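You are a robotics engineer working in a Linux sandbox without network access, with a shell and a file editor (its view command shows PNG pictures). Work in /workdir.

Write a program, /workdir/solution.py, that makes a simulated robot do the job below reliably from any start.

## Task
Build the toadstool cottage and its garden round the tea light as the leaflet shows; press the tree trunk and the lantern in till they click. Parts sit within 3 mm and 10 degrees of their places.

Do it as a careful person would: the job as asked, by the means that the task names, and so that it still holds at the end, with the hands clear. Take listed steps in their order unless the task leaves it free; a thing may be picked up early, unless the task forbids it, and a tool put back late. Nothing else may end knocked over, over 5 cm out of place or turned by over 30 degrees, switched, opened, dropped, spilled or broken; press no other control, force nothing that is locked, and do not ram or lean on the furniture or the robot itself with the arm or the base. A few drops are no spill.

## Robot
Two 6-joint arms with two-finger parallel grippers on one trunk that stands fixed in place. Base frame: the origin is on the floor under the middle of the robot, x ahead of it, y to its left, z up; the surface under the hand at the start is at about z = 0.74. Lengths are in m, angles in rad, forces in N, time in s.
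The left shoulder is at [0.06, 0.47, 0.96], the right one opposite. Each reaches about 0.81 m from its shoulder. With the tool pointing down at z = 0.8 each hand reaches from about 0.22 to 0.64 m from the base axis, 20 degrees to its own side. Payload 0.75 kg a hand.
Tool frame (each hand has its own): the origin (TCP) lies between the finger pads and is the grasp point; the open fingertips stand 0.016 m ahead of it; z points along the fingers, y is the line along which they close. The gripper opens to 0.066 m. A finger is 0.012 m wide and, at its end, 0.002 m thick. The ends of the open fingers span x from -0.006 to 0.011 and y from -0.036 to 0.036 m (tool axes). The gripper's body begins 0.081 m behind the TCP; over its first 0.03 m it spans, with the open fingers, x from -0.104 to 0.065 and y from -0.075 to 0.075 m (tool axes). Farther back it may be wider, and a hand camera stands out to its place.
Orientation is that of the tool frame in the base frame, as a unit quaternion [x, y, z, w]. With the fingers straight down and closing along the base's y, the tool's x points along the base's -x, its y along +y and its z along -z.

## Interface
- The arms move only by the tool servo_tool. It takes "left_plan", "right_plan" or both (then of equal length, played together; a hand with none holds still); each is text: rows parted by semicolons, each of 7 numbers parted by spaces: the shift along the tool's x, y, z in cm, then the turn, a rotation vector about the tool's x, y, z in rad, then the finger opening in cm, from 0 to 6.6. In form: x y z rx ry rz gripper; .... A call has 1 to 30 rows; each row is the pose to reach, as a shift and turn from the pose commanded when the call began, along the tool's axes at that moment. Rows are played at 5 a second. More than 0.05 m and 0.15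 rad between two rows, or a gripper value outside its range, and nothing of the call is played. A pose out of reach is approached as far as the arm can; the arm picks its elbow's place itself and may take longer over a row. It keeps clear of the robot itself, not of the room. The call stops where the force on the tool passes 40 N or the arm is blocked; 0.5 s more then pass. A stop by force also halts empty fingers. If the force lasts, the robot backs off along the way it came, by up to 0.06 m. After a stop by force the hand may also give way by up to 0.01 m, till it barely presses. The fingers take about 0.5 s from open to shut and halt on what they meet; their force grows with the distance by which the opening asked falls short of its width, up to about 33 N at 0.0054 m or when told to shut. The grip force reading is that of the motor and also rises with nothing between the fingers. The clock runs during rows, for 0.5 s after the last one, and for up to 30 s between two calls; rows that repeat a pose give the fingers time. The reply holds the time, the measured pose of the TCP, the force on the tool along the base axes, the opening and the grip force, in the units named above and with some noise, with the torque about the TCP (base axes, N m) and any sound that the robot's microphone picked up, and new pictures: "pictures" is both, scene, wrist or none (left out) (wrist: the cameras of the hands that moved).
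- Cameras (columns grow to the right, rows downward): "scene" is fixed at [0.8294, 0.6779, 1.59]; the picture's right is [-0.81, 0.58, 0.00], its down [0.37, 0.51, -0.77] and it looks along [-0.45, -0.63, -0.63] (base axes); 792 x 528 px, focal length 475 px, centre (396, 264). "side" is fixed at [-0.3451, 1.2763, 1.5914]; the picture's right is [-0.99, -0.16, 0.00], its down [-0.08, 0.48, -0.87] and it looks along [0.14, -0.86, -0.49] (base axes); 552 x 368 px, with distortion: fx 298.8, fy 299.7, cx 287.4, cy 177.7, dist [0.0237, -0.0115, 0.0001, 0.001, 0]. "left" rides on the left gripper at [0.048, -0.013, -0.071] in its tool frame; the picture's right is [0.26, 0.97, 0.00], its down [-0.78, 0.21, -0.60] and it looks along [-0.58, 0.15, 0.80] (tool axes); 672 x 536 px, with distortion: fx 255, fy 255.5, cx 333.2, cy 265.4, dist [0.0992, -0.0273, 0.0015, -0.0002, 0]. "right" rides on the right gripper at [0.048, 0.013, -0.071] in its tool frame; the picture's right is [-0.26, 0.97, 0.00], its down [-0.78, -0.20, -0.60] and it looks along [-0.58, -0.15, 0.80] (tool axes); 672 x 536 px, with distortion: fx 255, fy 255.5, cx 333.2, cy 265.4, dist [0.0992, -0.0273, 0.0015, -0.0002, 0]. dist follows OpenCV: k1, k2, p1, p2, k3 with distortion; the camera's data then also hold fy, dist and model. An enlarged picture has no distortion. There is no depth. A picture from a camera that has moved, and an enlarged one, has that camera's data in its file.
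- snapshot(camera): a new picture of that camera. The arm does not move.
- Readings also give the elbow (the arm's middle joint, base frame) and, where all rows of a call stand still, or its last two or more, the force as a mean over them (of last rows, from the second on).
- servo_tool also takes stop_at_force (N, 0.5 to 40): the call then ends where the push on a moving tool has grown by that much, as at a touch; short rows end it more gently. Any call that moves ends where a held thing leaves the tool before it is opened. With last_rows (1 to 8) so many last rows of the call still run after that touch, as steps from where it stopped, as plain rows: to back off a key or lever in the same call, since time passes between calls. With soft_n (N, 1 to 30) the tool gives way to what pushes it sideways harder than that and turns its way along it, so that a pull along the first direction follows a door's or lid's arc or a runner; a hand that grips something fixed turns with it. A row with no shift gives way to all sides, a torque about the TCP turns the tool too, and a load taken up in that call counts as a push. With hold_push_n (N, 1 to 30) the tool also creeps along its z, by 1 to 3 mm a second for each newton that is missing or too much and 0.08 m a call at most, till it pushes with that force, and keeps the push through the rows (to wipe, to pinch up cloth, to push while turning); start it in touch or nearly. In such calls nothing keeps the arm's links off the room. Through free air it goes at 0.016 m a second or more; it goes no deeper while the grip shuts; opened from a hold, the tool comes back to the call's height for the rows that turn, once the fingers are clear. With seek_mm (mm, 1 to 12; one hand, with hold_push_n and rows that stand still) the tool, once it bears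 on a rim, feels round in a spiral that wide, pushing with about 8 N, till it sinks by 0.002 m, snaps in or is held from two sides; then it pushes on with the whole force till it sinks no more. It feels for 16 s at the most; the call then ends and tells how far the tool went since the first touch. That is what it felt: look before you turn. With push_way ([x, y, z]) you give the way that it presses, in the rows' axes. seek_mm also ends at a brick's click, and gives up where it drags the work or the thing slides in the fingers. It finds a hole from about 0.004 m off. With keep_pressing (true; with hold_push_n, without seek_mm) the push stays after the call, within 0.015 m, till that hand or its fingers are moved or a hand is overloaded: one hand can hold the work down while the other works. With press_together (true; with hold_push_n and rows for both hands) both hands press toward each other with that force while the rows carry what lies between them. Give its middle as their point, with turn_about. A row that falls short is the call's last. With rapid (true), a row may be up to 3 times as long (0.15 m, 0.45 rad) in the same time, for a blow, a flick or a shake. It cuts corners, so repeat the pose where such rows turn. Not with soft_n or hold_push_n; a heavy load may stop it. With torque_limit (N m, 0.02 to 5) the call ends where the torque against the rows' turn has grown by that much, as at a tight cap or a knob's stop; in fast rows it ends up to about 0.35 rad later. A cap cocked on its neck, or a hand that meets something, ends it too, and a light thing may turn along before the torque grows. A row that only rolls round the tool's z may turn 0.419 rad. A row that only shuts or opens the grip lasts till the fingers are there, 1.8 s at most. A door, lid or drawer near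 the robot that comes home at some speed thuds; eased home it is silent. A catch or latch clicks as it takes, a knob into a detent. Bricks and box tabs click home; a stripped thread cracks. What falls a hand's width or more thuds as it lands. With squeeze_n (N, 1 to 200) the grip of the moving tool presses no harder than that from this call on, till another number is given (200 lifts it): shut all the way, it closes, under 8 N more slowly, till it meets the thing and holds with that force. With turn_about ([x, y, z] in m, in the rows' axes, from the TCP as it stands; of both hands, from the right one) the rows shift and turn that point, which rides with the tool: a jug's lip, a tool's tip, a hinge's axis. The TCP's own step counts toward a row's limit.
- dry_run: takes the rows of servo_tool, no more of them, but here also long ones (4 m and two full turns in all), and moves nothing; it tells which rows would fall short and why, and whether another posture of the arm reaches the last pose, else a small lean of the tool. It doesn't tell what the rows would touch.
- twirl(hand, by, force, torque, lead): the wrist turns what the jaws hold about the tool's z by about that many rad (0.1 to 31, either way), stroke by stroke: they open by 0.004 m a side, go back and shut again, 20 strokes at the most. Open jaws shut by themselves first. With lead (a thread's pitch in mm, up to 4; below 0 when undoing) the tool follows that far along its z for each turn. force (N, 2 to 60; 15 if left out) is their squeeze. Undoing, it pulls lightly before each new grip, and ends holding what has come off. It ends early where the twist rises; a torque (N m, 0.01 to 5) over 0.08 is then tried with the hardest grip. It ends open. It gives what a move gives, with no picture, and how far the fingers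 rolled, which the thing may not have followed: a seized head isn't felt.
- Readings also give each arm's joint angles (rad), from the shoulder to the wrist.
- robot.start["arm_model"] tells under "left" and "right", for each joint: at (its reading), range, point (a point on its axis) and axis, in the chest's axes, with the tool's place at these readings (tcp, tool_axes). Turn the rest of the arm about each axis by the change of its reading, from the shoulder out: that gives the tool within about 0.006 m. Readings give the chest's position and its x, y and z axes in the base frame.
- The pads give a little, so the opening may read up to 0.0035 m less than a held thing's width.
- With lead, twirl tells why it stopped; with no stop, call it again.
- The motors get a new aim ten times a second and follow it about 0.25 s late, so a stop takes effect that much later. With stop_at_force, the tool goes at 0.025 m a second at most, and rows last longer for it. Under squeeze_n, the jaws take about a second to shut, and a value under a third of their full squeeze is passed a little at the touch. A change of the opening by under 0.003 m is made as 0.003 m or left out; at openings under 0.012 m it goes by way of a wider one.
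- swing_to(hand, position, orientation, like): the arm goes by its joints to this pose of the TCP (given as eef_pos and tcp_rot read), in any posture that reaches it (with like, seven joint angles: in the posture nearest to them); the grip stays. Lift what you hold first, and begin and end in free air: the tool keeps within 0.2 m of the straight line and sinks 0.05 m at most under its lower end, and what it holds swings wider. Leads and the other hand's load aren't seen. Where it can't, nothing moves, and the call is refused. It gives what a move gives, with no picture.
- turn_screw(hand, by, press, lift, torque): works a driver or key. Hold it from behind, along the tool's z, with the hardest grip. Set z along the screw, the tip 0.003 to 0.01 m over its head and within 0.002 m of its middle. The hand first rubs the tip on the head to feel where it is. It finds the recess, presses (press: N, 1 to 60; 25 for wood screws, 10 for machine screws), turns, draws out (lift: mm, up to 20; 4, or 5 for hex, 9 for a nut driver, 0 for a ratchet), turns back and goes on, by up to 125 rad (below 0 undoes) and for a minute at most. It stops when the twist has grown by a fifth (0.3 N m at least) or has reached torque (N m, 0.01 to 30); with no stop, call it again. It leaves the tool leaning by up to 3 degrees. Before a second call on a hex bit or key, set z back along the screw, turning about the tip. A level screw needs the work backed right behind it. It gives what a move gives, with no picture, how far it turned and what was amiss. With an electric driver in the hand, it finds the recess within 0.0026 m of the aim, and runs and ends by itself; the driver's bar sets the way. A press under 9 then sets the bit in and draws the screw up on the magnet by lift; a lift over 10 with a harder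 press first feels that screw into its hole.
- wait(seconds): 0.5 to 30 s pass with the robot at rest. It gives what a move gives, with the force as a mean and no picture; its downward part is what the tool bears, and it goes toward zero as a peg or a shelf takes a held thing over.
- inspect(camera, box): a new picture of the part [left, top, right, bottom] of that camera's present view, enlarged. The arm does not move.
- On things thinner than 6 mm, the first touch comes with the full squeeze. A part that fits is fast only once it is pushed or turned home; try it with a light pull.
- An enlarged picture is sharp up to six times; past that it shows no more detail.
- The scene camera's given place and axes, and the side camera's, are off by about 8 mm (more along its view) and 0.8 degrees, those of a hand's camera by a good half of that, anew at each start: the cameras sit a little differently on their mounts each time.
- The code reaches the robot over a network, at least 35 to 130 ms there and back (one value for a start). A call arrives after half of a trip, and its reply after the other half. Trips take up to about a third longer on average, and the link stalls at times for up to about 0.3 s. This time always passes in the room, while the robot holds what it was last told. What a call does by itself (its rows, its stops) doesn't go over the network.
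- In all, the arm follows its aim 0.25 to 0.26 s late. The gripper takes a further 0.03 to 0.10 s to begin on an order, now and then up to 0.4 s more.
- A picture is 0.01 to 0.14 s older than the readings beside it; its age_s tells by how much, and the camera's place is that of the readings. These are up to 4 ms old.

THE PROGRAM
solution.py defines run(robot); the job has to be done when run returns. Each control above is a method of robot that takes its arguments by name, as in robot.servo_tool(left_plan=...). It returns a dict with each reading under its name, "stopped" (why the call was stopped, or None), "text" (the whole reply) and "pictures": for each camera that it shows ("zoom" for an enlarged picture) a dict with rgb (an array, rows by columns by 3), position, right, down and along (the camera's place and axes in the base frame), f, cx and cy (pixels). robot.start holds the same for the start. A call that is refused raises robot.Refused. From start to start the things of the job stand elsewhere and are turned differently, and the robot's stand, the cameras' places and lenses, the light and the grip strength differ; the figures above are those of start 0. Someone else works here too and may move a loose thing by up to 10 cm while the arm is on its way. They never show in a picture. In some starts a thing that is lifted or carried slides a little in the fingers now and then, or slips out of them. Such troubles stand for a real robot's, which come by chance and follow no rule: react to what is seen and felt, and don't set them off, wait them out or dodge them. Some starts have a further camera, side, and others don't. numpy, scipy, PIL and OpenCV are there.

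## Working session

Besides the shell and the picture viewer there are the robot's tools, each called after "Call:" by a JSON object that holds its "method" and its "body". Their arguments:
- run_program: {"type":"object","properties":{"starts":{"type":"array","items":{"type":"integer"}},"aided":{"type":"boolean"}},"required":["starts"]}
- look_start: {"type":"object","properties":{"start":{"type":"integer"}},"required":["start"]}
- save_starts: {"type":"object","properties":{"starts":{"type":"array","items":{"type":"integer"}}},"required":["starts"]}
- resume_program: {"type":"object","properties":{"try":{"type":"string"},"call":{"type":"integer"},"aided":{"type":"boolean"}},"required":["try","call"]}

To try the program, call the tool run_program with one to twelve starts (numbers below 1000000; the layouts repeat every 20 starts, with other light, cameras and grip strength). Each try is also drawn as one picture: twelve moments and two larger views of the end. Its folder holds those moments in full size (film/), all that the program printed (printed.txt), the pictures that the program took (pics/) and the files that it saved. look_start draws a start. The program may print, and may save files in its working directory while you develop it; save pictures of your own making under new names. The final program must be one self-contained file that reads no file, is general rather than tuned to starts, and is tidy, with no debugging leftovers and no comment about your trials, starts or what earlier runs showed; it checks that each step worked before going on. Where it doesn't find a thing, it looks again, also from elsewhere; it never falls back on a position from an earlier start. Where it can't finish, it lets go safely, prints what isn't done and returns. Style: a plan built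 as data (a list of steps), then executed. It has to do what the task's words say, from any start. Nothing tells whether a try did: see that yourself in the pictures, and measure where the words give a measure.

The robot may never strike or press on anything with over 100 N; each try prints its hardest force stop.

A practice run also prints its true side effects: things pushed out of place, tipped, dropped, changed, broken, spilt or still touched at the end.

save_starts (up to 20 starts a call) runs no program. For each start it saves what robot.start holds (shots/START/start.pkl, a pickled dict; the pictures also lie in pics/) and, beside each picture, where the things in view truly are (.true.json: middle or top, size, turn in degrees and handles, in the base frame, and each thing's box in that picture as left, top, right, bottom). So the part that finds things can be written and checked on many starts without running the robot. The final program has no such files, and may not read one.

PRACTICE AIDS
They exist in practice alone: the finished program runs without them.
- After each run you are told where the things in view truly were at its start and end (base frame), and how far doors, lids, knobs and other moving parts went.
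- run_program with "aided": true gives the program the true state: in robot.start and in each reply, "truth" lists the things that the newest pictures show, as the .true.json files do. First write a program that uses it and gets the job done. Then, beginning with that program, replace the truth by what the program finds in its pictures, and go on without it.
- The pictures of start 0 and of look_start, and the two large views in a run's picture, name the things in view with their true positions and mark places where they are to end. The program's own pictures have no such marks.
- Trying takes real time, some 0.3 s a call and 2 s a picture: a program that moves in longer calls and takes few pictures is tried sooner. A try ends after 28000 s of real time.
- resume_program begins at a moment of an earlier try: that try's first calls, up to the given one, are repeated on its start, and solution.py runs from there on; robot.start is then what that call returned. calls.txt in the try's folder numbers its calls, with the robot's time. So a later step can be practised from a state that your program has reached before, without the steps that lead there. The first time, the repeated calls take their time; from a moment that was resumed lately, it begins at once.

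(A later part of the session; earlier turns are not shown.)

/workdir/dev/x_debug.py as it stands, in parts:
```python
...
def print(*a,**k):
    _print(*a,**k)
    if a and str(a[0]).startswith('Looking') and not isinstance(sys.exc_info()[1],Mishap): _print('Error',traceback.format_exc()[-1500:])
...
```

View /tmp/e1.png

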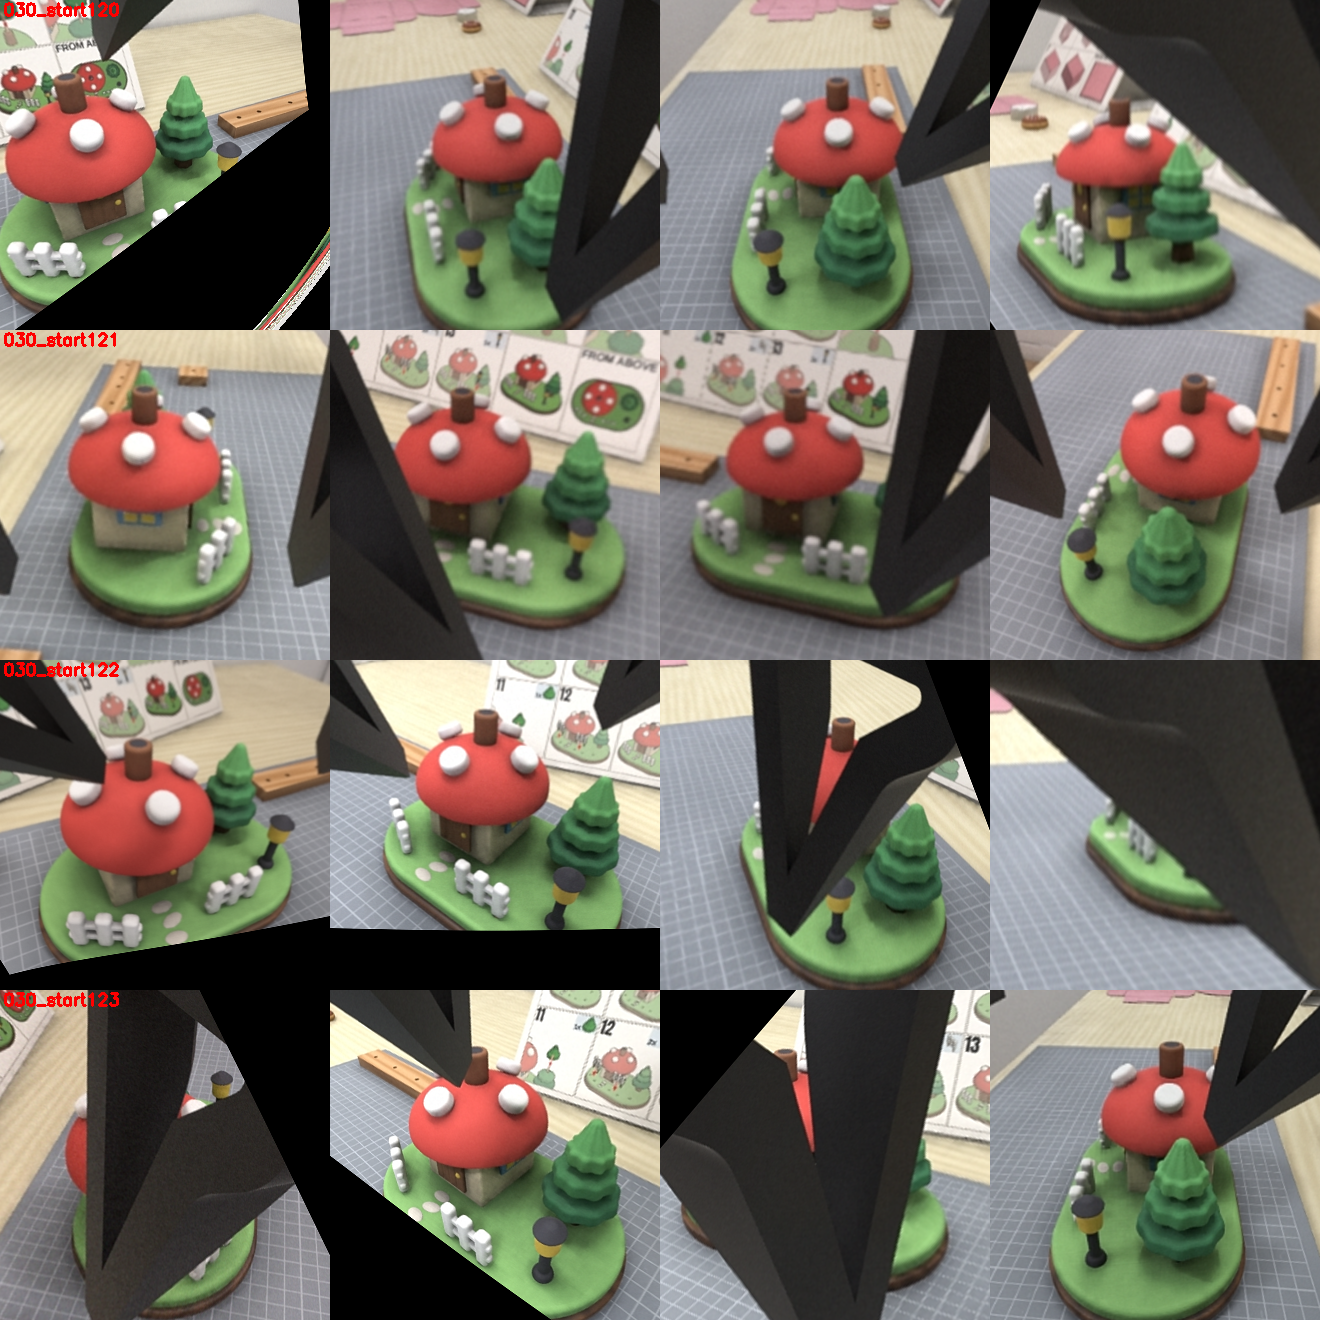

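View /tmp/e2.png

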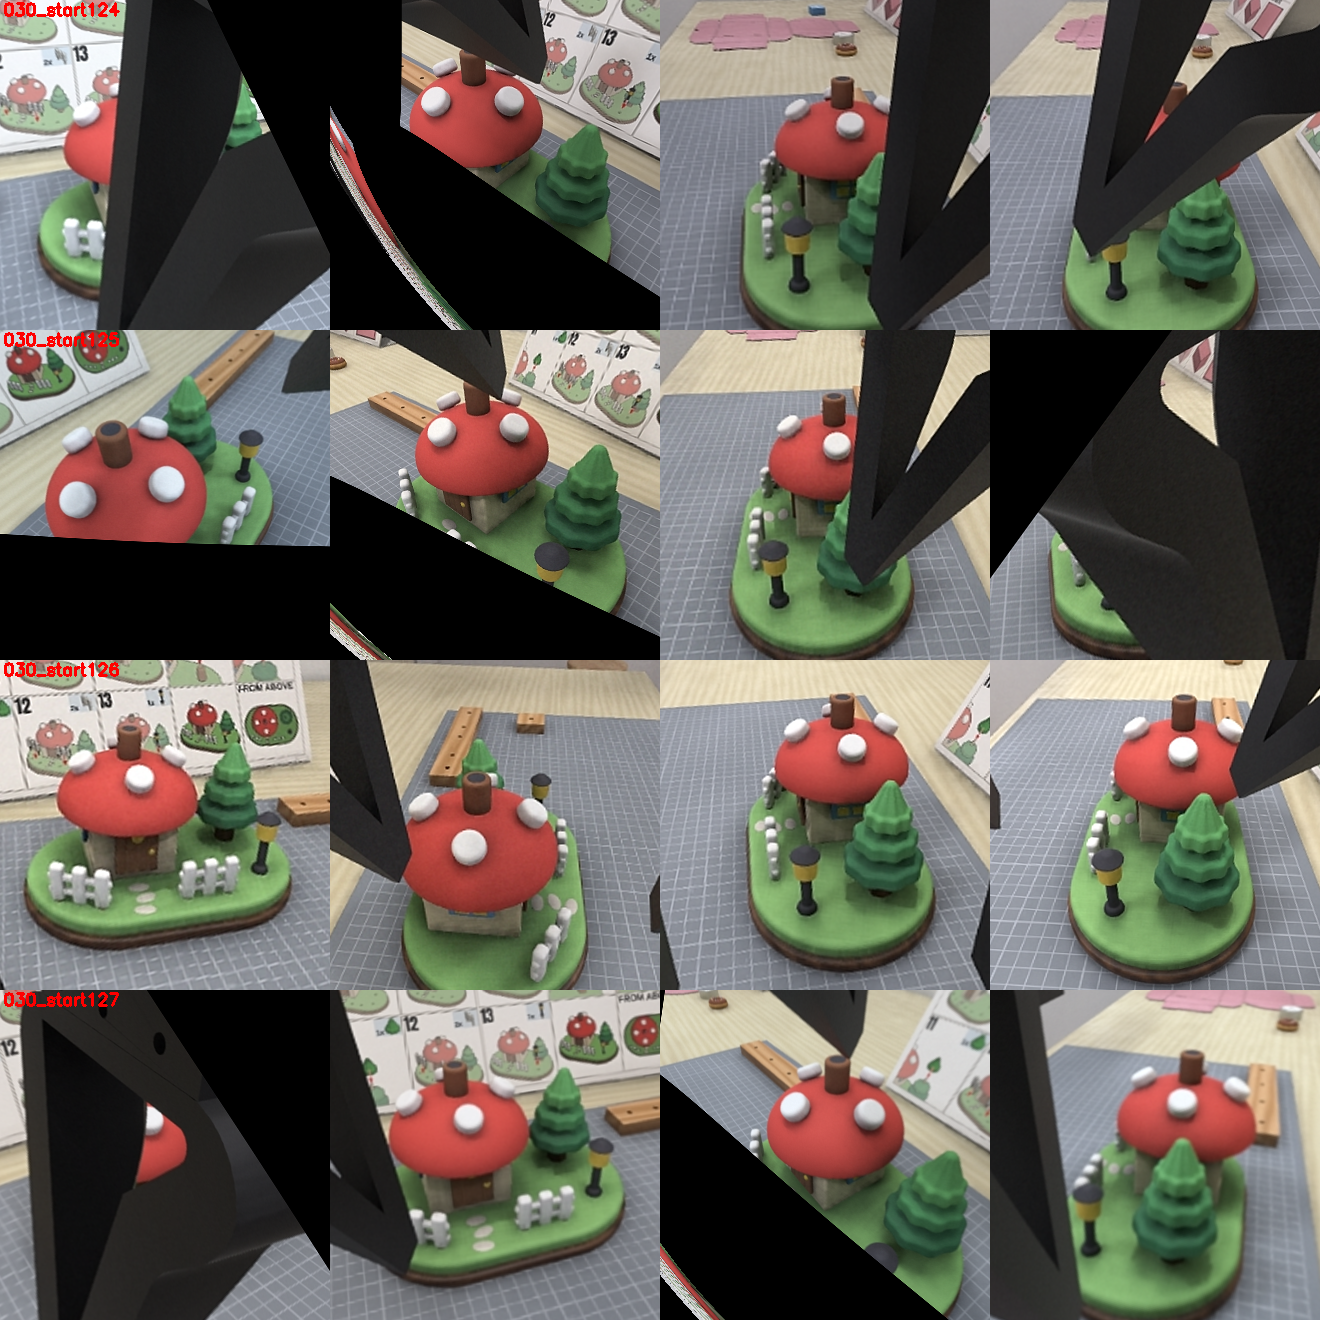

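View /tmp/e3.png

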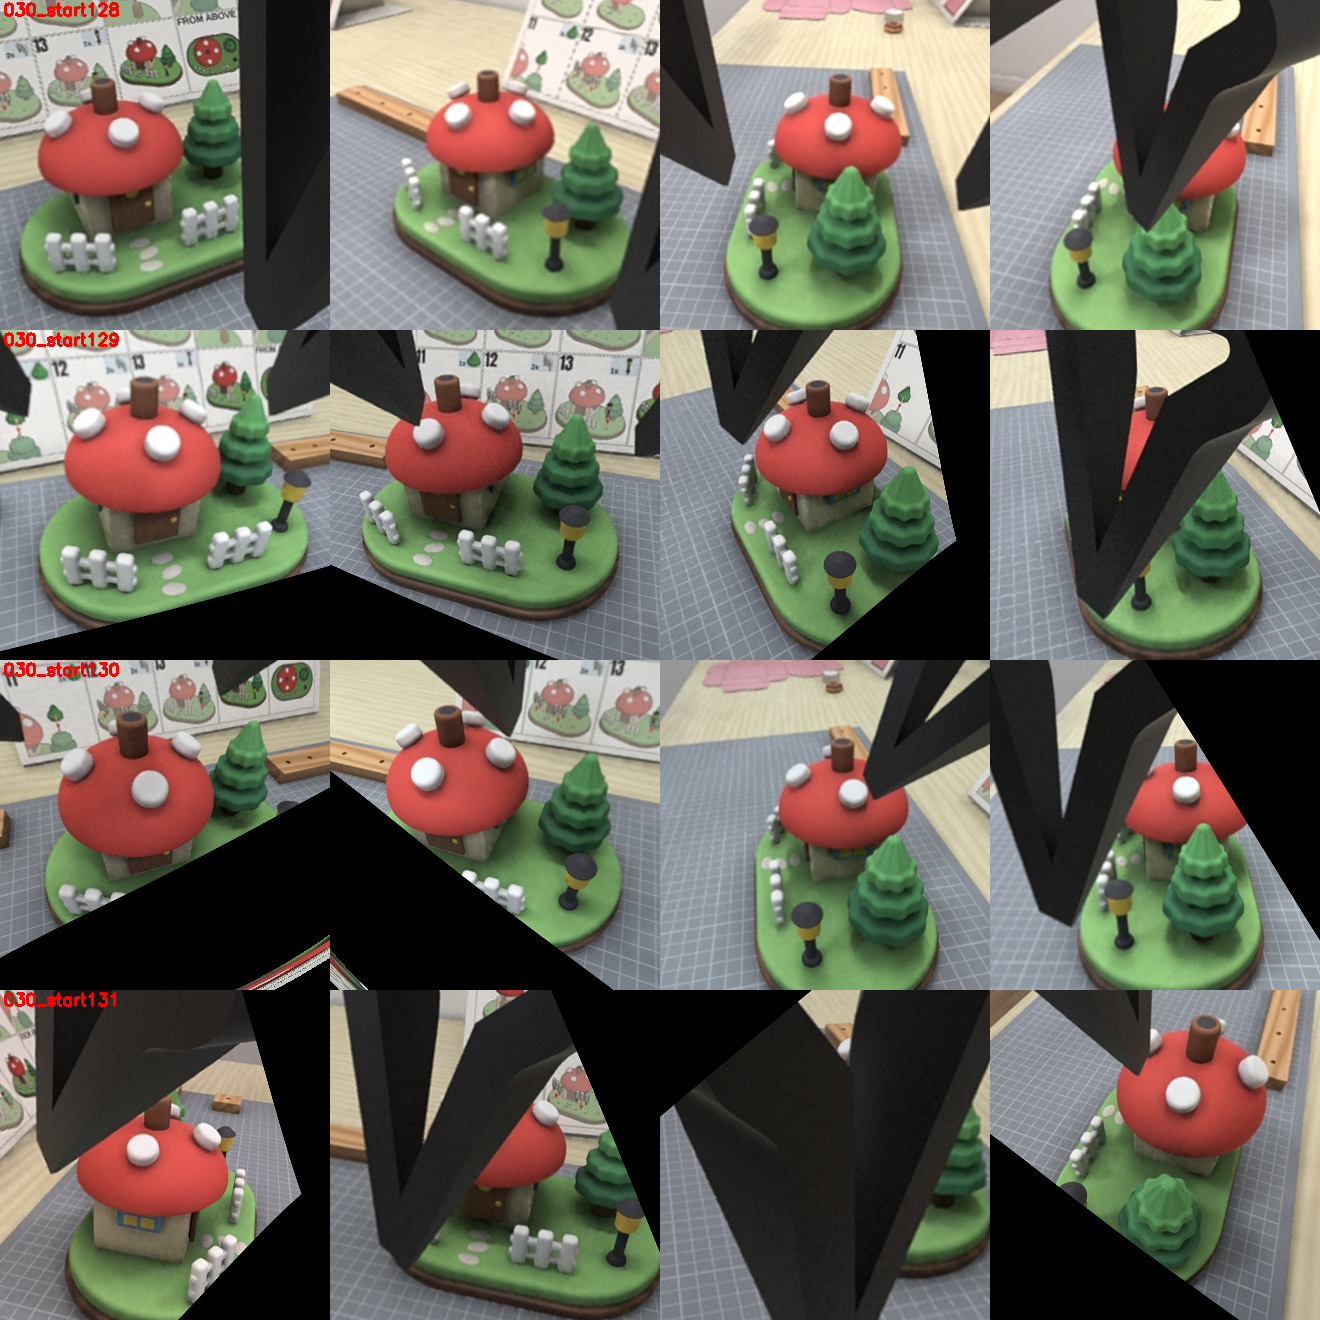

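```bash
cd /workdir && cmp solution.py dev/final_clean.py && cat > solution.py <<'E'
def run(robot):
    seen = {}
    def note(reply):
        for t in reply.get("truth") or []:
            seen[(t.get("name"), str(t.get("middle")))] = t
    note(robot.start)
    for hand, places in (("right", [(0.38, -0.03), (0.40, -0.12), (0.44, -0.20)]), ("left", [(0.40, 0.16)])):
        for x, y in places:
            try:
                robot.swing_to(hand=hand, position=[x, y, 0.97], orientation=[0, 1, 0, 0])
                note(robot.snapshot(camera=hand))
            except robot.Refused as e:
                print("refused", e)
    print(sorted(seen))
E
for s in 120 122 123 124 125 126 129 130 131; do echo $s $(tail -1 runs/030_start$s/calls.txt); done; ls shots | head -3; head -c 500 $(ls shots/*/pics/*.true.json shots/*/*.true.json 2>/dev/null | head -1)
```

```text
120 897 2040.8 s servo_tool
122 955 2067.3 s servo_tool
123 905 1872.6 s servo_tool
124 792 1826.0 s servo_tool
125 794 1672.0 s servo_tool
126 1093 2443.6 s servo_tool
129 916 1931.0 s servo_tool
130 945 2148.6 s servo_tool
131 914 2050.6 s servo_tool
0
1
10
{"time_s": 0.0, "things": [{"name": "electric tea light", "centre": [0.431, 0.011, 0.764], "size": [0.03, 0.03, 0.031], "yaw": -13.0, "tilt": 0, "foot_top_z": [0.749, 0.78], "box": [104, 114, 147, 149]}, {"name": "cottage wall", "centre": [0.322, 0.289, 0.774], "size": [0.056, 0.056, 0.05], "yaw": 92.0, "tilt": 0, "foot_top_z": [0.749, 0.799], "box": [369, 44, 460, 136]}, {"name": "brown door panel", "centre": [0.347, 0.223, 0.767], "size": [0.028, 0.014, 0.036], "yaw": 145.0, "tilt": 0, "foot_t
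```

```bash
cd /workdir && cat > solution.py <<'E'
def run(robot):
    seen = set()
    def note(reply):
        truth = reply.get("truth") or []
        for t in truth.get("things", []) if isinstance(truth, dict) else truth:
            seen.add((t.get("name"), tuple(t.get("centre") or ()), t.get("tilt"), tuple(t.get("foot_top_z") or ())))
    note(robot.start)
    for hand, places in (("left", [(0.40, 0.20)]), ("right", [(0.42, -0.24), (0.40, -0.16), (0.38, -0.07)])):
        for x, y in places:
            try:
                robot.swing_to(hand=hand, position=[x, y, 0.96], orientation=[0, 1, 0, 0])
                note(robot.snapshot(camera=hand))
            except robot.Refused as e:
                print("refused", e)
    for entry in sorted(seen, key=str):
        print(*entry)
E
```

```text
(no output)
```

Call:
{"method": "resume_program", "body": {"try": "030_start124", "call": 792, "aided": true}}

```text
start 124: the program ran to its end; ended at 1832 s after 8 calls; force stops 0; side effects: none; picture: runs/031_start124/film.png
truly, at the start (base frame, m): electric tea light middle [0.344, 0.141, 0.764], turned 42.0 degrees; cottage wall middle [0.656, 0.362, 0.771], turned -18.0 degrees; brown door panel middle [0.35, 0.336, 0.767], turned 55.0 degrees; blue window panel middle [0.316, 0.202, 0.759], turned 149.0 degrees; blue window panel middle [0.395, 0.018, 0.759], turned 164.0 degrees; red toadstool roof middle [0.436, -0.287, 0.774], turned 85.0 degrees; white roof spot middle [0.42, 0.264, 0.759], turned -147.0 degrees; white roof spot middle [0.631, 0.115, 0.759], turned 146.0 degrees; white roof spot middle [0.313, 0.29, 0.75], turned -34.0 degrees; white roof spot middle [0.64, 0.183, 0.75], turned 59.0 degrees; large tree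 tier middle [0.408, 0.187, 0.757], turned 8.0 degrees; medium tree tier middle [0.342, 0.008, 0.756], turned 51.0 degrees; small tree tier middle [0.5, 0.305, 0.761], turned -90.0 degrees; white fence middle [0.595, -0.115, 0.771], turned -90.0 degrees; white fence middle [0.595, -0.19, 0.771], turned -90.0 degrees; tree trunk middle [0.595, -0.25, 0.788], turned -90.0 degrees
truly, at the end (base frame, m): electric tea light middle [0.537, 0.074, 0.785], turned -7.0 degrees; cottage wall middle [0.538, 0.074, 0.794], turned -90.0 degrees; brown door panel middle [0.514, 0.074, 0.794], turned -90.0 degrees; blue window panel middle [0.538, 0.099, 0.801], turned 0.0 degrees; blue window panel middle [0.539, 0.049, 0.801], turned 180.0 degrees; red toadstool roof middle [0.538, 0.074, 0.837], turned 0.0 degrees; white roof spot middle [0.538, 0.101, 0.837], turned -40.0 degrees; white roof spot middle [0.565, 0.074, 0.837], turned -162.0 degrees; white roof spot middle [0.511, 0.074, 0.837], turned -50.0 degrees; white roof spot middle [0.538, 0.047, 0.837], turned 73.0 degrees; large tree tier middle [0.546, -0.003, 0.797], turned 110.0 degrees; medium tree tier middle [0.546, -0.003, 0.813], turned -9.0 degrees; small tree tier middle [0.546, -0.003, 0.833], turned -170.0 degrees; white fence middle [0.491, 0.112, 0.777], turned -118.0 degrees; white fence middle [0.484, 0.032, 0.777], turned -90.0 degrees; tree trunk middle [0.546, -0.004, 0.795], turned -103.0 degrees
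blue window panel (0.538, 0.099, 0.801) 0 (0.791, 0.811)
blue window panel (0.539, 0.049, 0.801) 0 (0.791, 0.811)
brown door panel (0.514, 0.074, 0.794) 0 (0.776, 0.811)
cottage wall (0.538, 0.074, 0.794) 0 (0.769, 0.819)
electric tea light (0.537, 0.074, 0.785) 0 (0.769, 0.8)
garden lantern (0.5, -0.012, 0.787) 0 (0.758, 0.815)
large tree tier (0.546, -0.003, 0.797) 0 (0.789, 0.805)
medium tree tier (0.546, -0.003, 0.813) 0 (0.805, 0.82)
red toadstool roof (0.538, 0.074, 0.837) 0 (0.812, 0.862)
small tree tier (0.546, -0.003, 0.833) 0 (0.82, 0.845)
tree trunk (0.546, -0.004, 0.795) 0 (0.758, 0.831)
white fence (0.484, 0.032, 0.777) 0 (0.759, 0.795)
white fence (0.491, 0.112, 0.777) 0 (0.759, 0.795)
white roof spot (0.511, 0.074, 0.837) 31 (0.823, 0.852)
white roof spot (0.538, 0.047, 0.837) 32 (0.824, 0.851)
white roof spot (0.538, 0.101, 0.837) 32 (0.823, 0.852)
white roof spot (0.565, 0.074, 0.837) 31 (0.824, 0.851)
```

Call:
{"method": "resume_program", "body": {"try": "030_start125", "call": 794, "aided": true}}

```text
start 125: the program ran to its end; ended at 1677 s after 8 calls; force stops 0; side effects: none; picture: runs/032_start125/film.png
truly, at the start (base frame, m): electric tea light middle [0.627, -0.114, 0.764], turned -10.0 degrees; cottage wall middle [0.356, 0.03, 0.774], turned 25.0 degrees; brown door panel middle [0.335, 0.158, 0.767], turned 88.0 degrees; blue window panel middle [0.563, 0.33, 0.759], turned -171.0 degrees; blue window panel middle [0.303, -0.123, 0.755], turned -3.0 degrees; red toadstool roof middle [0.481, -0.188, 0.774], turned -3.0 degrees; white roof spot middle [0.633, 0.091, 0.759], turned 129.0 degrees; white roof spot middle [0.32, 0.303, 0.759], turned -170.0 degrees; white roof spot middle [0.629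, 0.136, 0.759], turned 82.0 degrees; white roof spot middle [0.424, 0.015, 0.759], turned 111.0 degrees; large tree tier middle [0.472, 0.313, 0.757], turned 40.0 degrees; medium tree tier middle [0.358, -0.166, 0.756], turned -15.0 degrees; small tree tier middle [0.5, 0.255, 0.761], turned -90.0 degrees; white fence middle [0.595, -0.165, 0.771], turned -90.0 degrees; white fence middle [0.595, -0.24, 0.771], turned -90.0 degrees; tree trunk middle [0.595, -0.3, 0.788], turned -90.0 degrees
truly, at the end (base frame, m): electric tea light middle [0.537, 0.024, 0.785], turned 2.0 degrees; cottage wall middle [0.538, 0.023, 0.794], turned -90.0 degrees; brown door panel middle [0.514, 0.023, 0.794], turned -90.0 degrees; blue window panel middle [0.537, 0.047, 0.801], turned -180.0 degrees; blue window panel middle [0.538, -0.001, 0.801], turned -179.0 degrees; red toadstool roof middle [0.538, 0.024, 0.837], turned -90.0 degrees; white roof spot middle [0.538, -0.003, 0.837], turned 140.0 degrees; white roof spot middle [0.511, 0.023, 0.837], turned -130.0 degrees; white roof spot middle [0.538, 0.05, 0.837], turned 154.0 degrees; white roof spot middle [0.565, 0.024, 0.837], turned 78.0 degrees; large tree tier middle [0.546, -0.054, 0.797], turned -10.0 degrees; medium tree tier middle [0.546, -0.054, 0.813], turned -90.0 degrees; small tree tier middle [0.546, -0.055, 0.833], turned 150.0 degrees; white fence middle [0.492, 0.061, 0.777], turned -118.0 degrees; white fence middle [0.484, -0.018, 0.777], turned -90.0 degrees; tree trunk middle [0.546, -0.054, 0.795], turned -80.0 degrees
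blue window panel (0.537, 0.047, 0.801) 0 (0.791, 0.811)
blue window panel (0.538, -0.001, 0.801) 0 (0.791, 0.811)
brown door panel (0.514, 0.023, 0.794) 0 (0.776, 0.811)
cottage wall (0.538, 0.023, 0.794) 0 (0.769, 0.819)
electric tea light (0.537, 0.024, 0.785) 0 (0.769, 0.8)
large tree tier (0.546, -0.054, 0.797) 0 (0.789, 0.805)
medium tree tier (0.546, -0.054, 0.813) 0 (0.805, 0.82)
red toadstool roof (0.538, 0.024, 0.837) 0 (0.812, 0.862)
small tree tier (0.546, -0.055, 0.833) 0 (0.82, 0.845)
tree trunk (0.546, -0.054, 0.795) 0 (0.758, 0.831)
white fence (0.484, -0.018, 0.777) 0 (0.759, 0.795)
white fence (0.492, 0.061, 0.777) 0 (0.759, 0.795)
white roof spot (0.511, 0.023, 0.837) 32 (0.822, 0.852)
white roof spot (0.538, -0.003, 0.837) 31 (0.823, 0.852)
white roof spot (0.538, 0.05, 0.837) 31 (0.823, 0.852)
white roof spot (0.565, 0.024, 0.837) 32 (0.823, 0.851)
```

Call:
{"method": "resume_program", "body": {"try": "030_start129", "call": 916, "aided": true}}

```text
start 129: the program ran to its end; ended at 1936 s after 8 calls; force stops 0; side effects: none; picture: runs/033_start129/film.png
truly, at the start (base frame, m): electric tea light middle [0.472, -0.048, 0.764], turned 164.0 degrees; cottage wall middle [0.475, 0.252, 0.774], turned -169.0 degrees; brown door panel middle [0.373, 0.211, 0.767], turned -72.0 degrees; blue window panel middle [0.384, 0.141, 0.759], turned 41.0 degrees; blue window panel middle [0.366, -0.008, 0.759], turned 155.0 degrees; red toadstool roof middle [0.481, -0.181, 0.774], turned 112.0 degrees; white roof spot middle [0.477, 0.349, 0.75], turned 175.0 degrees; white roof spot middle [0.618, 0.347, 0.75], turned -160.0 degrees; white roof spot middle [0.699, 0.214, 0.75], turned 30.0 degrees; white roof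 spot middle [0.616, 0.236, 0.759], turned -5.0 degrees; large tree tier middle [0.399, 0.272, 0.757], turned 57.0 degrees; medium tree tier middle [0.487, -0.292, 0.756], turned 65.0 degrees; small tree tier middle [0.55, 0.255, 0.761], turned -90.0 degrees; white fence middle [0.645, -0.165, 0.771], turned -90.0 degrees; white fence middle [0.645, -0.24, 0.771], turned -90.0 degrees; tree trunk middle [0.645, -0.3, 0.788], turned -90.0 degrees
truly, at the end (base frame, m): electric tea light middle [0.588, 0.025, 0.785], turned 147.0 degrees; cottage wall middle [0.589, 0.025, 0.794], turned -90.0 degrees; brown door panel middle [0.565, 0.025, 0.794], turned -90.0 degrees; blue window panel middle [0.589, 0.049, 0.801], turned 2.0 degrees; blue window panel middle [0.589, 0.001, 0.801], turned -180.0 degrees; red toadstool roof middle [0.589, 0.024, 0.837], turned -180.0 degrees; white roof spot middle [0.562, 0.024, 0.837], turned 163.0 degrees; white roof spot middle [0.589, 0.051, 0.837], turned 140.0 degrees; white roof spot middle [0.589, -0.003, 0.837], turned 40.0 degrees; white roof spot middle [0.616, 0.024, 0.837], turned -103.0 degrees; large tree tier middle [0.597, -0.053, 0.797], turned 110.0 degrees; medium tree tier middle [0.597, -0.053, 0.813], turned -49.0 degrees; small tree tier middle [0.597, -0.053, 0.833], turned -169.0 degrees; white fence middle [0.542, 0.062, 0.777], turned -118.0 degrees; white fence middle [0.534, -0.018, 0.777], turned -90.0 degrees; garden lantern middle [0.55, -0.062, 0.787], turned -98.0 degrees
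blue window panel (0.589, 0.001, 0.801) 0 (0.791, 0.811)
blue window panel (0.589, 0.049, 0.801) 0 (0.791, 0.811)
brown door panel (0.565, 0.025, 0.794) 0 (0.776, 0.811)
cottage wall (0.589, 0.025, 0.794) 0 (0.769, 0.819)
electric tea light (0.588, 0.025, 0.785) 0 (0.769, 0.8)
large tree tier (0.597, -0.053, 0.797) 0 (0.789, 0.805)
medium tree tier (0.597, -0.053, 0.813) 0 (0.805, 0.82)
red toadstool roof (0.589, 0.024, 0.837) 0 (0.812, 0.862)
small tree tier (0.597, -0.053, 0.833) 0 (0.82, 0.845)
tree trunk (0.596, -0.053, 0.795) 0 (0.758, 0.831)
white fence (0.534, -0.018, 0.777) 0 (0.759, 0.795)
white fence (0.542, 0.062, 0.777) 0 (0.759, 0.795)
white roof spot (0.562, 0.024, 0.837) 31 (0.824, 0.851)
white roof spot (0.589, -0.003, 0.837) 32 (0.823, 0.852)
white roof spot (0.589, 0.051, 0.837) 32 (0.823, 0.852)
white roof spot (0.616, 0.024, 0.837) 31 (0.824, 0.851)
```

Call:
{"method": "resume_program", "body": {"try": "030_start130", "call": 945, "aided": true}}

```text
start 130: the program ran to its end; ended at 2154 s after 8 calls; force stops 0; side effects: none; picture: runs/034_start130/film.png
truly, at the start (base frame, m): electric tea light middle [0.63, -0.077, 0.764], turned -133.0 degrees; cottage wall middle [0.449, 0.151, 0.774], turned -86.0 degrees; brown door panel middle [0.421, -0.12, 0.767], turned -117.0 degrees; blue window panel middle [0.322, 0.106, 0.759], turned -24.0 degrees; blue window panel middle [0.332, -0.099, 0.759], turned -176.0 degrees; red toadstool roof middle [0.369, -0.285, 0.774], turned 17.0 degrees; white roof spot middle [0.584, 0.348, 0.75], turned -113.0 degrees; white roof spot middle [0.494, 0.331, 0.759], turned -52.0 degrees; white roof spot middle [0.357, 0.334, 0.759], turned -64.0 degrees; white roof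 spot middle [0.346, 0.172, 0.759], turned 52.0 degrees; large tree tier middle [0.416, 0.02, 0.757], turned -120.0 degrees; medium tree tier middle [0.663, -0.172, 0.748], turned 134.0 degrees; small tree tier middle [0.5, 0.255, 0.761], turned -90.0 degrees; white fence middle [0.595, -0.165, 0.771], turned -90.0 degrees; white fence middle [0.595, -0.24, 0.771], turned -90.0 degrees; tree trunk middle [0.595, -0.3, 0.788], turned -90.0 degrees
truly, at the end (base frame, m): electric tea light middle [0.537, 0.025, 0.785], turned -112.0 degrees; cottage wall middle [0.537, 0.025, 0.794], turned -90.0 degrees; brown door panel middle [0.513, 0.026, 0.794], turned -90.0 degrees; blue window panel middle [0.538, 0.049, 0.801], turned 180.0 degrees; blue window panel middle [0.537, 0.0, 0.801], turned 0.0 degrees; red toadstool roof middle [0.537, 0.025, 0.837], turned 180.0 degrees; white roof spot middle [0.51, 0.025, 0.837], turned -103.0 degrees; white roof spot middle [0.537, -0.002, 0.837], turned 168.0 degrees; white roof spot middle [0.537, 0.051, 0.837], turned 40.0 degrees; white roof spot middle [0.564, 0.024, 0.837], turned -103.0 degrees; large tree tier middle [0.546, -0.053, 0.797], turned -130.0 degrees; medium tree tier middle [0.546, -0.053, 0.813], turned -170.0 degrees; small tree tier middle [0.545, -0.053, 0.833], turned -50.0 degrees; white fence middle [0.491, 0.062, 0.777], turned -118.0 degrees; white fence middle [0.484, -0.018, 0.777], turned -90.0 degrees; garden lantern middle [0.499, -0.062, 0.787], turned -99.0 degrees
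blue window panel (0.537, 0.0, 0.801) 0 (0.791, 0.811)
blue window panel (0.538, 0.049, 0.801) 0 (0.791, 0.811)
brown door panel (0.513, 0.026, 0.794) 0 (0.776, 0.811)
cottage wall (0.537, 0.025, 0.794) 0 (0.769, 0.819)
electric tea light (0.537, 0.025, 0.785) 0 (0.769, 0.8)
large tree tier (0.546, -0.053, 0.797) 0 (0.789, 0.805)
medium tree tier (0.546, -0.053, 0.813) 0 (0.805, 0.82)
red toadstool roof (0.537, 0.025, 0.837) 0 (0.812, 0.862)
small tree tier (0.545, -0.053, 0.833) 0 (0.82, 0.845)
tree trunk (0.545, -0.054, 0.795) 0 (0.758, 0.831)
white fence (0.484, -0.018, 0.777) 0 (0.759, 0.795)
white fence (0.491, 0.062, 0.777) 0 (0.759, 0.795)
white roof spot (0.51, 0.025, 0.837) 31 (0.824, 0.851)
white roof spot (0.537, -0.002, 0.837) 32 (0.824, 0.851)
white roof spot (0.537, 0.051, 0.837) 32 (0.823, 0.852)
white roof spot (0.564, 0.024, 0.837) 31 (0.824, 0.851)
```

Call:
{"method": "resume_program", "body": {"try": "030_start120", "call": 897, "aided": true}}

```text
start 120: the program ran to its end; ended at 2046 s after 8 calls; force stops 0; side effects: none; picture: runs/035_start120/film.png
truly, at the start (base frame, m): electric tea light middle [0.431, 0.011, 0.764], turned -13.0 degrees; cottage wall middle [0.322, 0.289, 0.774], turned 92.0 degrees; brown door panel middle [0.347, 0.223, 0.767], turned 145.0 degrees; blue window panel middle [0.615, 0.068, 0.759], turned 107.0 degrees; blue window panel middle [0.557, -0.28, 0.759], turned -125.0 degrees; red toadstool roof middle [0.463, -0.211, 0.774], turned -133.0 degrees; white roof spot middle [0.558, 0.359, 0.75], turned 164.0 degrees; white roof spot middle [0.422, 0.208, 0.759], turned -104.0 degrees; white roof spot middle [0.44, -0.054, 0.759], turned 47.0 degrees; white roof spot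 middle [0.507, 0.152, 0.759], turned 63.0 degrees; large tree tier middle [0.419, 0.327, 0.757], turned -116.0 degrees; medium tree tier middle [0.654, -0.129, 0.748], turned 79.0 degrees; small tree tier middle [0.5, 0.255, 0.761], turned -90.0 degrees; white fence middle [0.595, -0.165, 0.771], turned -90.0 degrees; white fence middle [0.595, -0.24, 0.771], turned -90.0 degrees; tree trunk middle [0.595, -0.3, 0.788], turned -90.0 degrees
truly, at the end (base frame, m): cottage wall middle [0.538, 0.024, 0.794], turned -90.0 degrees; brown door panel middle [0.514, 0.024, 0.794], turned -90.0 degrees; blue window panel middle [0.539, 0.049, 0.801], turned -180.0 degrees; red toadstool roof middle [0.539, 0.024, 0.837], turned 180.0 degrees; white roof spot middle [0.512, 0.024, 0.837], turned 162.0 degrees; white roof spot middle [0.539, 0.051, 0.837], turned -168.0 degrees; white roof spot middle [0.565, 0.024, 0.838], turned 35.0 degrees; white roof spot middle [0.539, -0.003, 0.837], turned -13.0 degrees; large tree tier middle [0.546, -0.054, 0.797], turned 150.0 degrees; medium tree tier middle [0.546, -0.053, 0.813], turned -170.0 degrees; small tree tier middle [0.546, -0.054, 0.833], turned -170.0 degrees; white fence middle [0.492, 0.062, 0.777], turned -118.0 degrees; white fence middle [0.484, -0.018, 0.777], turned -90.0 degrees; tree trunk middle [0.546, -0.054, 0.795], turned -83.0 degrees; garden lantern middle [0.5, -0.062, 0.787], turned -112.0 degrees; grey work board middle [0.475, 0.0, 0.751], turned -90.0 degrees
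blue window panel (0.539, 0.0, 0.801) 0 (0.791, 0.811)
blue window panel (0.539, 0.049, 0.801) 0 (0.791, 0.811)
brown door panel (0.514, 0.024, 0.794) 0 (0.776, 0.811)
cottage wall (0.538, 0.024, 0.794) 0 (0.769, 0.819)
electric tea light (0.537, 0.025, 0.785) 0 (0.769, 0.8)
garden lantern (0.5, -0.062, 0.787) 0 (0.758, 0.815)
large tree tier (0.546, -0.054, 0.797) 0 (0.789, 0.805)
medium tree tier (0.546, -0.053, 0.813) 0 (0.805, 0.82)
red toadstool roof (0.539, 0.024, 0.837) 0 (0.812, 0.862)
small tree tier (0.546, -0.054, 0.833) 0 (0.82, 0.845)
tree trunk (0.546, -0.054, 0.795) 0 (0.758, 0.831)
white fence (0.484, -0.018, 0.777) 0 (0.759, 0.795)
white fence (0.492, 0.062, 0.777) 0 (0.759, 0.795)
white roof spot (0.512, 0.024, 0.837) 31 (0.824, 0.851)
white roof spot (0.539, -0.003, 0.837) 32 (0.824, 0.851)
white roof spot (0.539, 0.051, 0.837) 32 (0.824, 0.851)
white roof spot (0.565, 0.024, 0.838) 31 (0.823, 0.852)
```

Call:
{"method": "resume_program", "body": {"try": "030_start122", "call": 955, "aided": true}}

```text
start 122: the program ran to its end; ended at 2073 s after 8 calls; force stops 0; side effects: none; picture: runs/036_start122/film.png
truly, at the start (base frame, m): electric tea light middle [0.484, 0.337, 0.764], turned -1.0 degrees; cottage wall middle [0.381, 0.283, 0.774], turned 148.0 degrees; brown door panel middle [0.5, -0.311, 0.767], turned 88.0 degrees; blue window panel middle [0.536, 0.206, 0.759], turned -168.0 degrees; blue window panel middle [0.431, -0.172, 0.759], turned -132.0 degrees; red toadstool roof middle [0.435, -0.076, 0.774], turned 21.0 degrees; white roof spot middle [0.506, 0.267, 0.759], turned -141.0 degrees; white roof spot middle [0.592, 0.161, 0.759], turned -101.0 degrees; white roof spot middle [0.62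, 0.328, 0.759], turned -179.0 degrees; white roof spot middle [0.417, 0.02, 0.759], turned -107.0 degrees; large tree tier middle [0.404, 0.2, 0.757], turned 85.0 degrees; medium tree tier middle [0.443, -0.348, 0.754], turned 179.0 degrees; small tree tier middle [0.55, 0.255, 0.761], turned -90.0 degrees; white fence middle [0.645, -0.165, 0.771], turned -90.0 degrees; white fence middle [0.645, -0.24, 0.771], turned -90.0 degrees; tree trunk middle [0.645, -0.3, 0.788], turned -90.0 degrees
truly, at the end (base frame, m): cottage wall middle [0.588, 0.024, 0.794], turned -90.0 degrees; brown door panel middle [0.563, 0.024, 0.794], turned -90.0 degrees; blue window panel middle [0.588, 0.048, 0.801], turned -179.0 degrees; red toadstool roof middle [0.588, 0.024, 0.837], turned 1.0 degrees; white roof spot middle [0.587, 0.051, 0.837], turned -12.0 degrees; white roof spot middle [0.588, -0.003, 0.837], turned 141.0 degrees; white roof spot middle [0.561, 0.023, 0.837], turned -175.0 degrees; white roof spot middle [0.615, 0.025, 0.837], turned 104.0 degrees; large tree tier middle [0.596, -0.053, 0.797], turned 151.0 degrees; medium tree tier middle [0.596, -0.053, 0.813], turned 31.0 degrees; small tree tier middle [0.596, -0.053, 0.833], turned -169.0 degrees; white fence middle [0.542, 0.063, 0.777], turned -118.0 degrees; white fence middle [0.534, -0.018, 0.777], turned -89.0 degrees; garden lantern middle [0.55, -0.062, 0.787], turned -80.0 degrees; grey work board middle [0.525, 0.0, 0.751], turned -90.0 degrees; garden base middle [0.576, 0.0, 0.762], turned -90.0 degrees
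blue window panel (0.587, -0.001, 0.801) 0 (0.791, 0.811)
blue window panel (0.588, 0.048, 0.801) 0 (0.791, 0.811)
brown door panel (0.563, 0.024, 0.794) 0 (0.776, 0.811)
cottage wall (0.588, 0.024, 0.794) 0 (0.769, 0.819)
electric tea light (0.587, 0.025, 0.785) 0 (0.769, 0.8)
large tree tier (0.596, -0.053, 0.797) 0 (0.789, 0.805)
medium tree tier (0.596, -0.053, 0.813) 0 (0.805, 0.82)
red toadstool roof (0.588, 0.024, 0.837) 0 (0.812, 0.862)
small tree tier (0.596, -0.053, 0.833) 0 (0.82, 0.845)
tree trunk (0.596, -0.053, 0.795) 0 (0.758, 0.831)
white fence (0.534, -0.018, 0.777) 0 (0.759, 0.795)
white fence (0.542, 0.063, 0.777) 0 (0.759, 0.795)
white roof spot (0.561, 0.023, 0.837) 31 (0.824, 0.85)
white roof spot (0.587, 0.051, 0.837) 32 (0.823, 0.851)
white roof spot (0.588, -0.003, 0.837) 32 (0.823, 0.852)
white roof spot (0.615, 0.025, 0.837) 31 (0.823, 0.851)
```

Call:
{"method": "resume_program", "body": {"try": "030_start123", "call": 905, "aided": true}}

```text
start 123: the program ran to its end; ended at 1878 s after 8 calls; force stops 0; side effects: none; picture: runs/037_start123/film.png
truly, at the start (base frame, m): electric tea light middle [0.333, 0.248, 0.764], turned 119.0 degrees; cottage wall middle [0.505, 0.215, 0.774], turned -82.0 degrees; brown door panel middle [0.323, -0.177, 0.767], turned -159.0 degrees; blue window panel middle [0.631, 0.221, 0.759], turned -70.0 degrees; blue window panel middle [0.428, 0.253, 0.759], turned 146.0 degrees; red toadstool roof middle [0.458, -0.132, 0.774], turned 156.0 degrees; white roof spot middle [0.459, 0.35, 0.759], turned 66.0 degrees; white roof spot middle [0.343, 0.081, 0.759], turned 34.0 degrees; white roof spot middle [0.55, 0.353, 0.759], turned -6.0 degrees; white roof spot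 middle [0.324, 0.127, 0.759], turned 161.0 degrees; large tree tier middle [0.64, 0.35, 0.756], turned -66.0 degrees; medium tree tier middle [0.415, -0.276, 0.756], turned 66.0 degrees; small tree tier middle [0.5, 0.305, 0.761], turned -90.0 degrees; white fence middle [0.595, -0.115, 0.771], turned -90.0 degrees; white fence middle [0.595, -0.19, 0.771], turned -90.0 degrees; tree trunk middle [0.595, -0.25, 0.788], turned -90.0 degrees
truly, at the end (base frame, m): cottage wall middle [0.537, 0.072, 0.794], turned -89.0 degrees; blue window panel middle [0.537, 0.096, 0.801], turned 2.0 degrees; red toadstool roof middle [0.537, 0.071, 0.837], turned 91.0 degrees; white roof spot middle [0.536, 0.098, 0.837], turned 169.0 degrees; white roof spot middle [0.564, 0.072, 0.837], turned -48.0 degrees; white roof spot middle [0.51, 0.071, 0.837], turned -16.0 degrees; large tree tier middle [0.547, -0.005, 0.797], turned -89.0 degrees; medium tree tier middle [0.547, -0.005, 0.813], turned -88.0 degrees; small tree tier middle [0.547, -0.005, 0.833], turned 155.0 degrees; white fence middle [0.49, 0.109, 0.777], turned -117.0 degrees; white fence middle [0.484, 0.029, 0.777], turned -89.0 degrees; garden lantern middle [0.501, -0.014, 0.787], turned 7.0 degrees; grey work board middle [0.475, 0.05, 0.751], turned -90.0 degrees; garden base middle [0.526, 0.048, 0.762], turned -89.0 degrees
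blue window panel (0.537, 0.096, 0.801) 0 (0.791, 0.811)
blue window panel (0.538, 0.047, 0.801) 0 (0.791, 0.811)
brown door panel (0.513, 0.071, 0.794) 0 (0.776, 0.811)
cottage wall (0.537, 0.072, 0.794) 0 (0.769, 0.819)
electric tea light (0.537, 0.073, 0.785) 0 (0.769, 0.8)
large tree tier (0.547, -0.005, 0.797) 0 (0.789, 0.805)
medium tree tier (0.547, -0.005, 0.813) 0 (0.805, 0.82)
red toadstool roof (0.537, 0.071, 0.837) 0 (0.812, 0.862)
small tree tier (0.547, -0.005, 0.833) 0 (0.82, 0.845)
tree trunk (0.547, -0.005, 0.795) 0 (0.758, 0.831)
white fence (0.484, 0.029, 0.777) 0 (0.759, 0.795)
white fence (0.49, 0.109, 0.777) 0 (0.759, 0.795)
white roof spot (0.51, 0.071, 0.837) 32 (0.823, 0.851)
white roof spot (0.536, 0.098, 0.837) 31 (0.823, 0.851)
white roof spot (0.537, 0.045, 0.837) 31 (0.823, 0.852)
white roof spot (0.564, 0.072, 0.837) 32 (0.822, 0.852)
```

Call:
{"method": "resume_program", "body": {"try": "030_start126", "call": 1093, "aided": true}}

```text
start 126: the program ran to its end; ended at 2449 s after 8 calls; force stops 0; side effects: none; picture: runs/038_start126/film.png
truly, at the start (base frame, m): electric tea light middle [0.303, 0.262, 0.76], turned 97.0 degrees; cottage wall middle [0.332, 0.009, 0.774], turned 100.0 degrees; brown door panel middle [0.633, -0.183, 0.767], turned -75.0 degrees; blue window panel middle [0.441, 0.135, 0.759], turned 145.0 degrees; blue window panel middle [0.423, -0.331, 0.759], turned -46.0 degrees; red toadstool roof middle [0.5, -0.185, 0.774], turned -78.0 degrees; white roof spot middle [0.348, 0.285, 0.759], turned 98.0 degrees; white roof spot middle [0.508, 0.338, 0.759], turned -17.0 degrees; white roof spot middle [0.644, -0.095, 0.75], turned 95.0 degrees; white roof spot middle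 [0.425, 0.074, 0.759], turned -118.0 degrees; large tree tier middle [0.434, 0.308, 0.757], turned 44.0 degrees; medium tree tier middle [0.341, -0.171, 0.756], turned 7.0 degrees; small tree tier middle [0.5, 0.255, 0.761], turned -90.0 degrees; white fence middle [0.595, -0.165, 0.771], turned -90.0 degrees; white fence middle [0.595, -0.24, 0.771], turned -90.0 degrees; tree trunk middle [0.595, -0.3, 0.788], turned -90.0 degrees
truly, at the end (base frame, m): cottage wall middle [0.537, 0.025, 0.794], turned -90.0 degrees; brown door panel middle [0.513, 0.024, 0.794], turned -89.0 degrees; blue window panel middle [0.537, 0.049, 0.801], turned -180.0 degrees; red toadstool roof middle [0.537, 0.024, 0.837], turned 0.0 degrees; white roof spot middle [0.51, 0.024, 0.838], turned -68.0 degrees; white roof spot middle [0.564, 0.024, 0.837], turned -162.0 degrees; white roof spot middle [0.537, -0.003, 0.837], turned 41.0 degrees; white roof spot middle [0.537, 0.051, 0.837], turned -139.0 degrees; large tree tier middle [0.547, -0.053, 0.797], turned 31.0 degrees; medium tree tier middle [0.547, -0.053, 0.813], turned 71.0 degrees; small tree tier middle [0.547, -0.053, 0.833], turned -9.0 degrees; white fence middle [0.492, 0.063, 0.777], turned -118.0 degrees; white fence middle [0.484, -0.017, 0.777], turned -90.0 degrees; garden lantern middle [0.5, -0.062, 0.787], turned 158.0 degrees; grey work board middle [0.475, 0.0, 0.751], turned -90.0 degrees; garden base middle [0.526, 0.001, 0.762], turned -90.0 degrees
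blue window panel (0.537, 0.0, 0.801) 0 (0.791, 0.811)
blue window panel (0.537, 0.049, 0.801) 0 (0.791, 0.811)
brown door panel (0.513, 0.024, 0.794) 0 (0.776, 0.811)
cottage wall (0.537, 0.025, 0.794) 0 (0.769, 0.819)
electric tea light (0.538, 0.025, 0.785) 0 (0.769, 0.8)
large tree tier (0.547, -0.053, 0.797) 0 (0.789, 0.805)
medium tree tier (0.547, -0.053, 0.813) 0 (0.805, 0.82)
red toadstool roof (0.537, 0.024, 0.837) 0 (0.812, 0.862)
small tree tier (0.547, -0.053, 0.833) 0 (0.82, 0.845)
tree trunk (0.546, -0.053, 0.795) 0 (0.758, 0.831)
white fence (0.484, -0.017, 0.777) 0 (0.759, 0.795)
white fence (0.492, 0.063, 0.777) 0 (0.759, 0.795)
white roof spot (0.51, 0.024, 0.838) 31 (0.823, 0.852)
white roof spot (0.537, -0.003, 0.837) 32 (0.823, 0.852)
white roof spot (0.537, 0.051, 0.837) 32 (0.823, 0.852)
white roof spot (0.564, 0.024, 0.837) 31 (0.824, 0.851)
```

Call:
{"method": "resume_program", "body": {"try": "030_start131", "call": 914, "aided": true}}

```text
start 131: the program ran to its end; ended at 2056 s after 8 calls; force stops 0; side effects: none; picture: runs/039_start131/film.png
truly, at the start (base frame, m): electric tea light middle [0.273, -0.038, 0.764], turned 140.0 degrees; cottage wall middle [0.455, 0.065, 0.774], turned -82.0 degrees; brown door panel middle [0.288, -0.206, 0.767], turned -121.0 degrees; blue window panel middle [0.29, 0.153, 0.759], turned -103.0 degrees; blue window panel middle [0.378, -0.002, 0.759], turned 90.0 degrees; red toadstool roof middle [0.45, -0.285, 0.774], turned -78.0 degrees; white roof spot middle [0.353, 0.177, 0.759], turned 59.0 degrees; white roof spot middle [0.48, 0.2, 0.759], turned -94.0 degrees; white roof spot middle [0.381, 0.087, 0.759], turned 170.0 degrees; white roof spot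 middle [0.485, 0.235, 0.759], turned -110.0 degrees; large tree tier middle [0.601, 0.259, 0.748], turned -26.0 degrees; medium tree tier middle [0.6, -0.177, 0.752], turned 10.0 degrees; small tree tier middle [0.45, 0.155, 0.761], turned -90.0 degrees; white fence middle [0.545, -0.265, 0.771], turned -90.0 degrees; white fence middle [0.545, -0.34, 0.771], turned -90.0 degrees; tree trunk middle [0.545, -0.4, 0.788], turned -90.0 degrees
truly, at the end (base frame, m): cottage wall middle [0.488, -0.076, 0.794], turned -89.0 degrees; brown door panel middle [0.463, -0.076, 0.794], turned -89.0 degrees; blue window panel middle [0.487, -0.052, 0.801], turned -179.0 degrees; blue window panel middle [0.489, -0.1, 0.801], turned 1.0 degrees; red toadstool roof middle [0.487, -0.075, 0.837], turned -89.0 degrees; white roof spot middle [0.488, -0.102, 0.838], turned -91.0 degrees; white roof spot middle [0.461, -0.076, 0.837], turned 51.0 degrees; white roof spot middle [0.514, -0.075, 0.837], turned 164.0 degrees; white roof spot middle [0.487, -0.048, 0.837], turned -166.0 degrees; large tree tier middle [0.496, -0.153, 0.797], turned -89.0 degrees; medium tree tier middle [0.496, -0.153, 0.813], turned 70.0 degrees; small tree tier middle [0.496, -0.153, 0.833], turned -168.0 degrees; white fence middle [0.442, -0.037, 0.777], turned -118.0 degrees; white fence middle [0.434, -0.117, 0.777], turned 90.0 degrees; garden lantern middle [0.45, -0.162, 0.787], turned -57.0 degrees; grey work board middle [0.425, -0.1, 0.751], turned -90.0 degrees
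blue window panel (0.487, -0.052, 0.801) 0 (0.791, 0.811)
blue window panel (0.489, -0.1, 0.801) 0 (0.791, 0.811)
brown door panel (0.463, -0.076, 0.794) 0 (0.776, 0.811)
cottage wall (0.488, -0.076, 0.794) 0 (0.769, 0.819)
electric tea light (0.488, -0.076, 0.785) 0 (0.769, 0.8)
large tree tier (0.496, -0.153, 0.797) 0 (0.789, 0.805)
medium tree tier (0.496, -0.153, 0.813) 0 (0.805, 0.82)
red toadstool roof (0.487, -0.075, 0.837) 0 (0.812, 0.862)
small tree tier (0.496, -0.153, 0.833) 0 (0.82, 0.845)
tree trunk (0.496, -0.153, 0.795) 0 (0.758, 0.831)
white fence (0.434, -0.117, 0.777) 0 (0.759, 0.795)
white fence (0.442, -0.037, 0.777) 0 (0.759, 0.795)
white roof spot (0.461, -0.076, 0.837) 32 (0.823, 0.852)
white roof spot (0.487, -0.048, 0.837) 31 (0.824, 0.851)
white roof spot (0.488, -0.102, 0.838) 30 (0.825, 0.85)
white roof spot (0.514, -0.075, 0.837) 32 (0.824, 0.851)
```

```bash
cd /workdir && cp solution.py dev/probe.py && cp dev/final_clean.py solution.py && cmp solution.py runs/030_start131/solution.py && echo restored
```

```text
restored
```

```bash
cd /workdir && cat > solution.py <<'E'
def run(robot):
    seen = set()
    def note(reply):
        truth = reply.get("truth") or []
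        for t in truth.get("things", []) if isinstance(truth, dict) else truth:
            if "lantern" in t.get("name"):
                seen.add((t.get("name"), tuple(t.get("centre") or ()), t.get("tilt"), tuple(t.get("foot_top_z") or ())))
    for x, y, z in [(0.38, -0.10, 0.96), (0.40, -0.08, 0.91), (0.42, -0.09, 0.88), (0.42, -0.06, 0.88), (0.43, -0.11, 0.87)]:
        try:
            robot.swing_to(hand="right", position=[x, y, z], orientation=[0, 1, 0, 0])
            note(robot.snapshot(camera="right"))
            note(robot.inspect(camera="right", box=[168, 100, 504, 368]))
        except robot.Refused as e:
            print("refused", e)
    for entry in sorted(seen, key=str):
        print(*entry)
E
```

```text
(no output)
```

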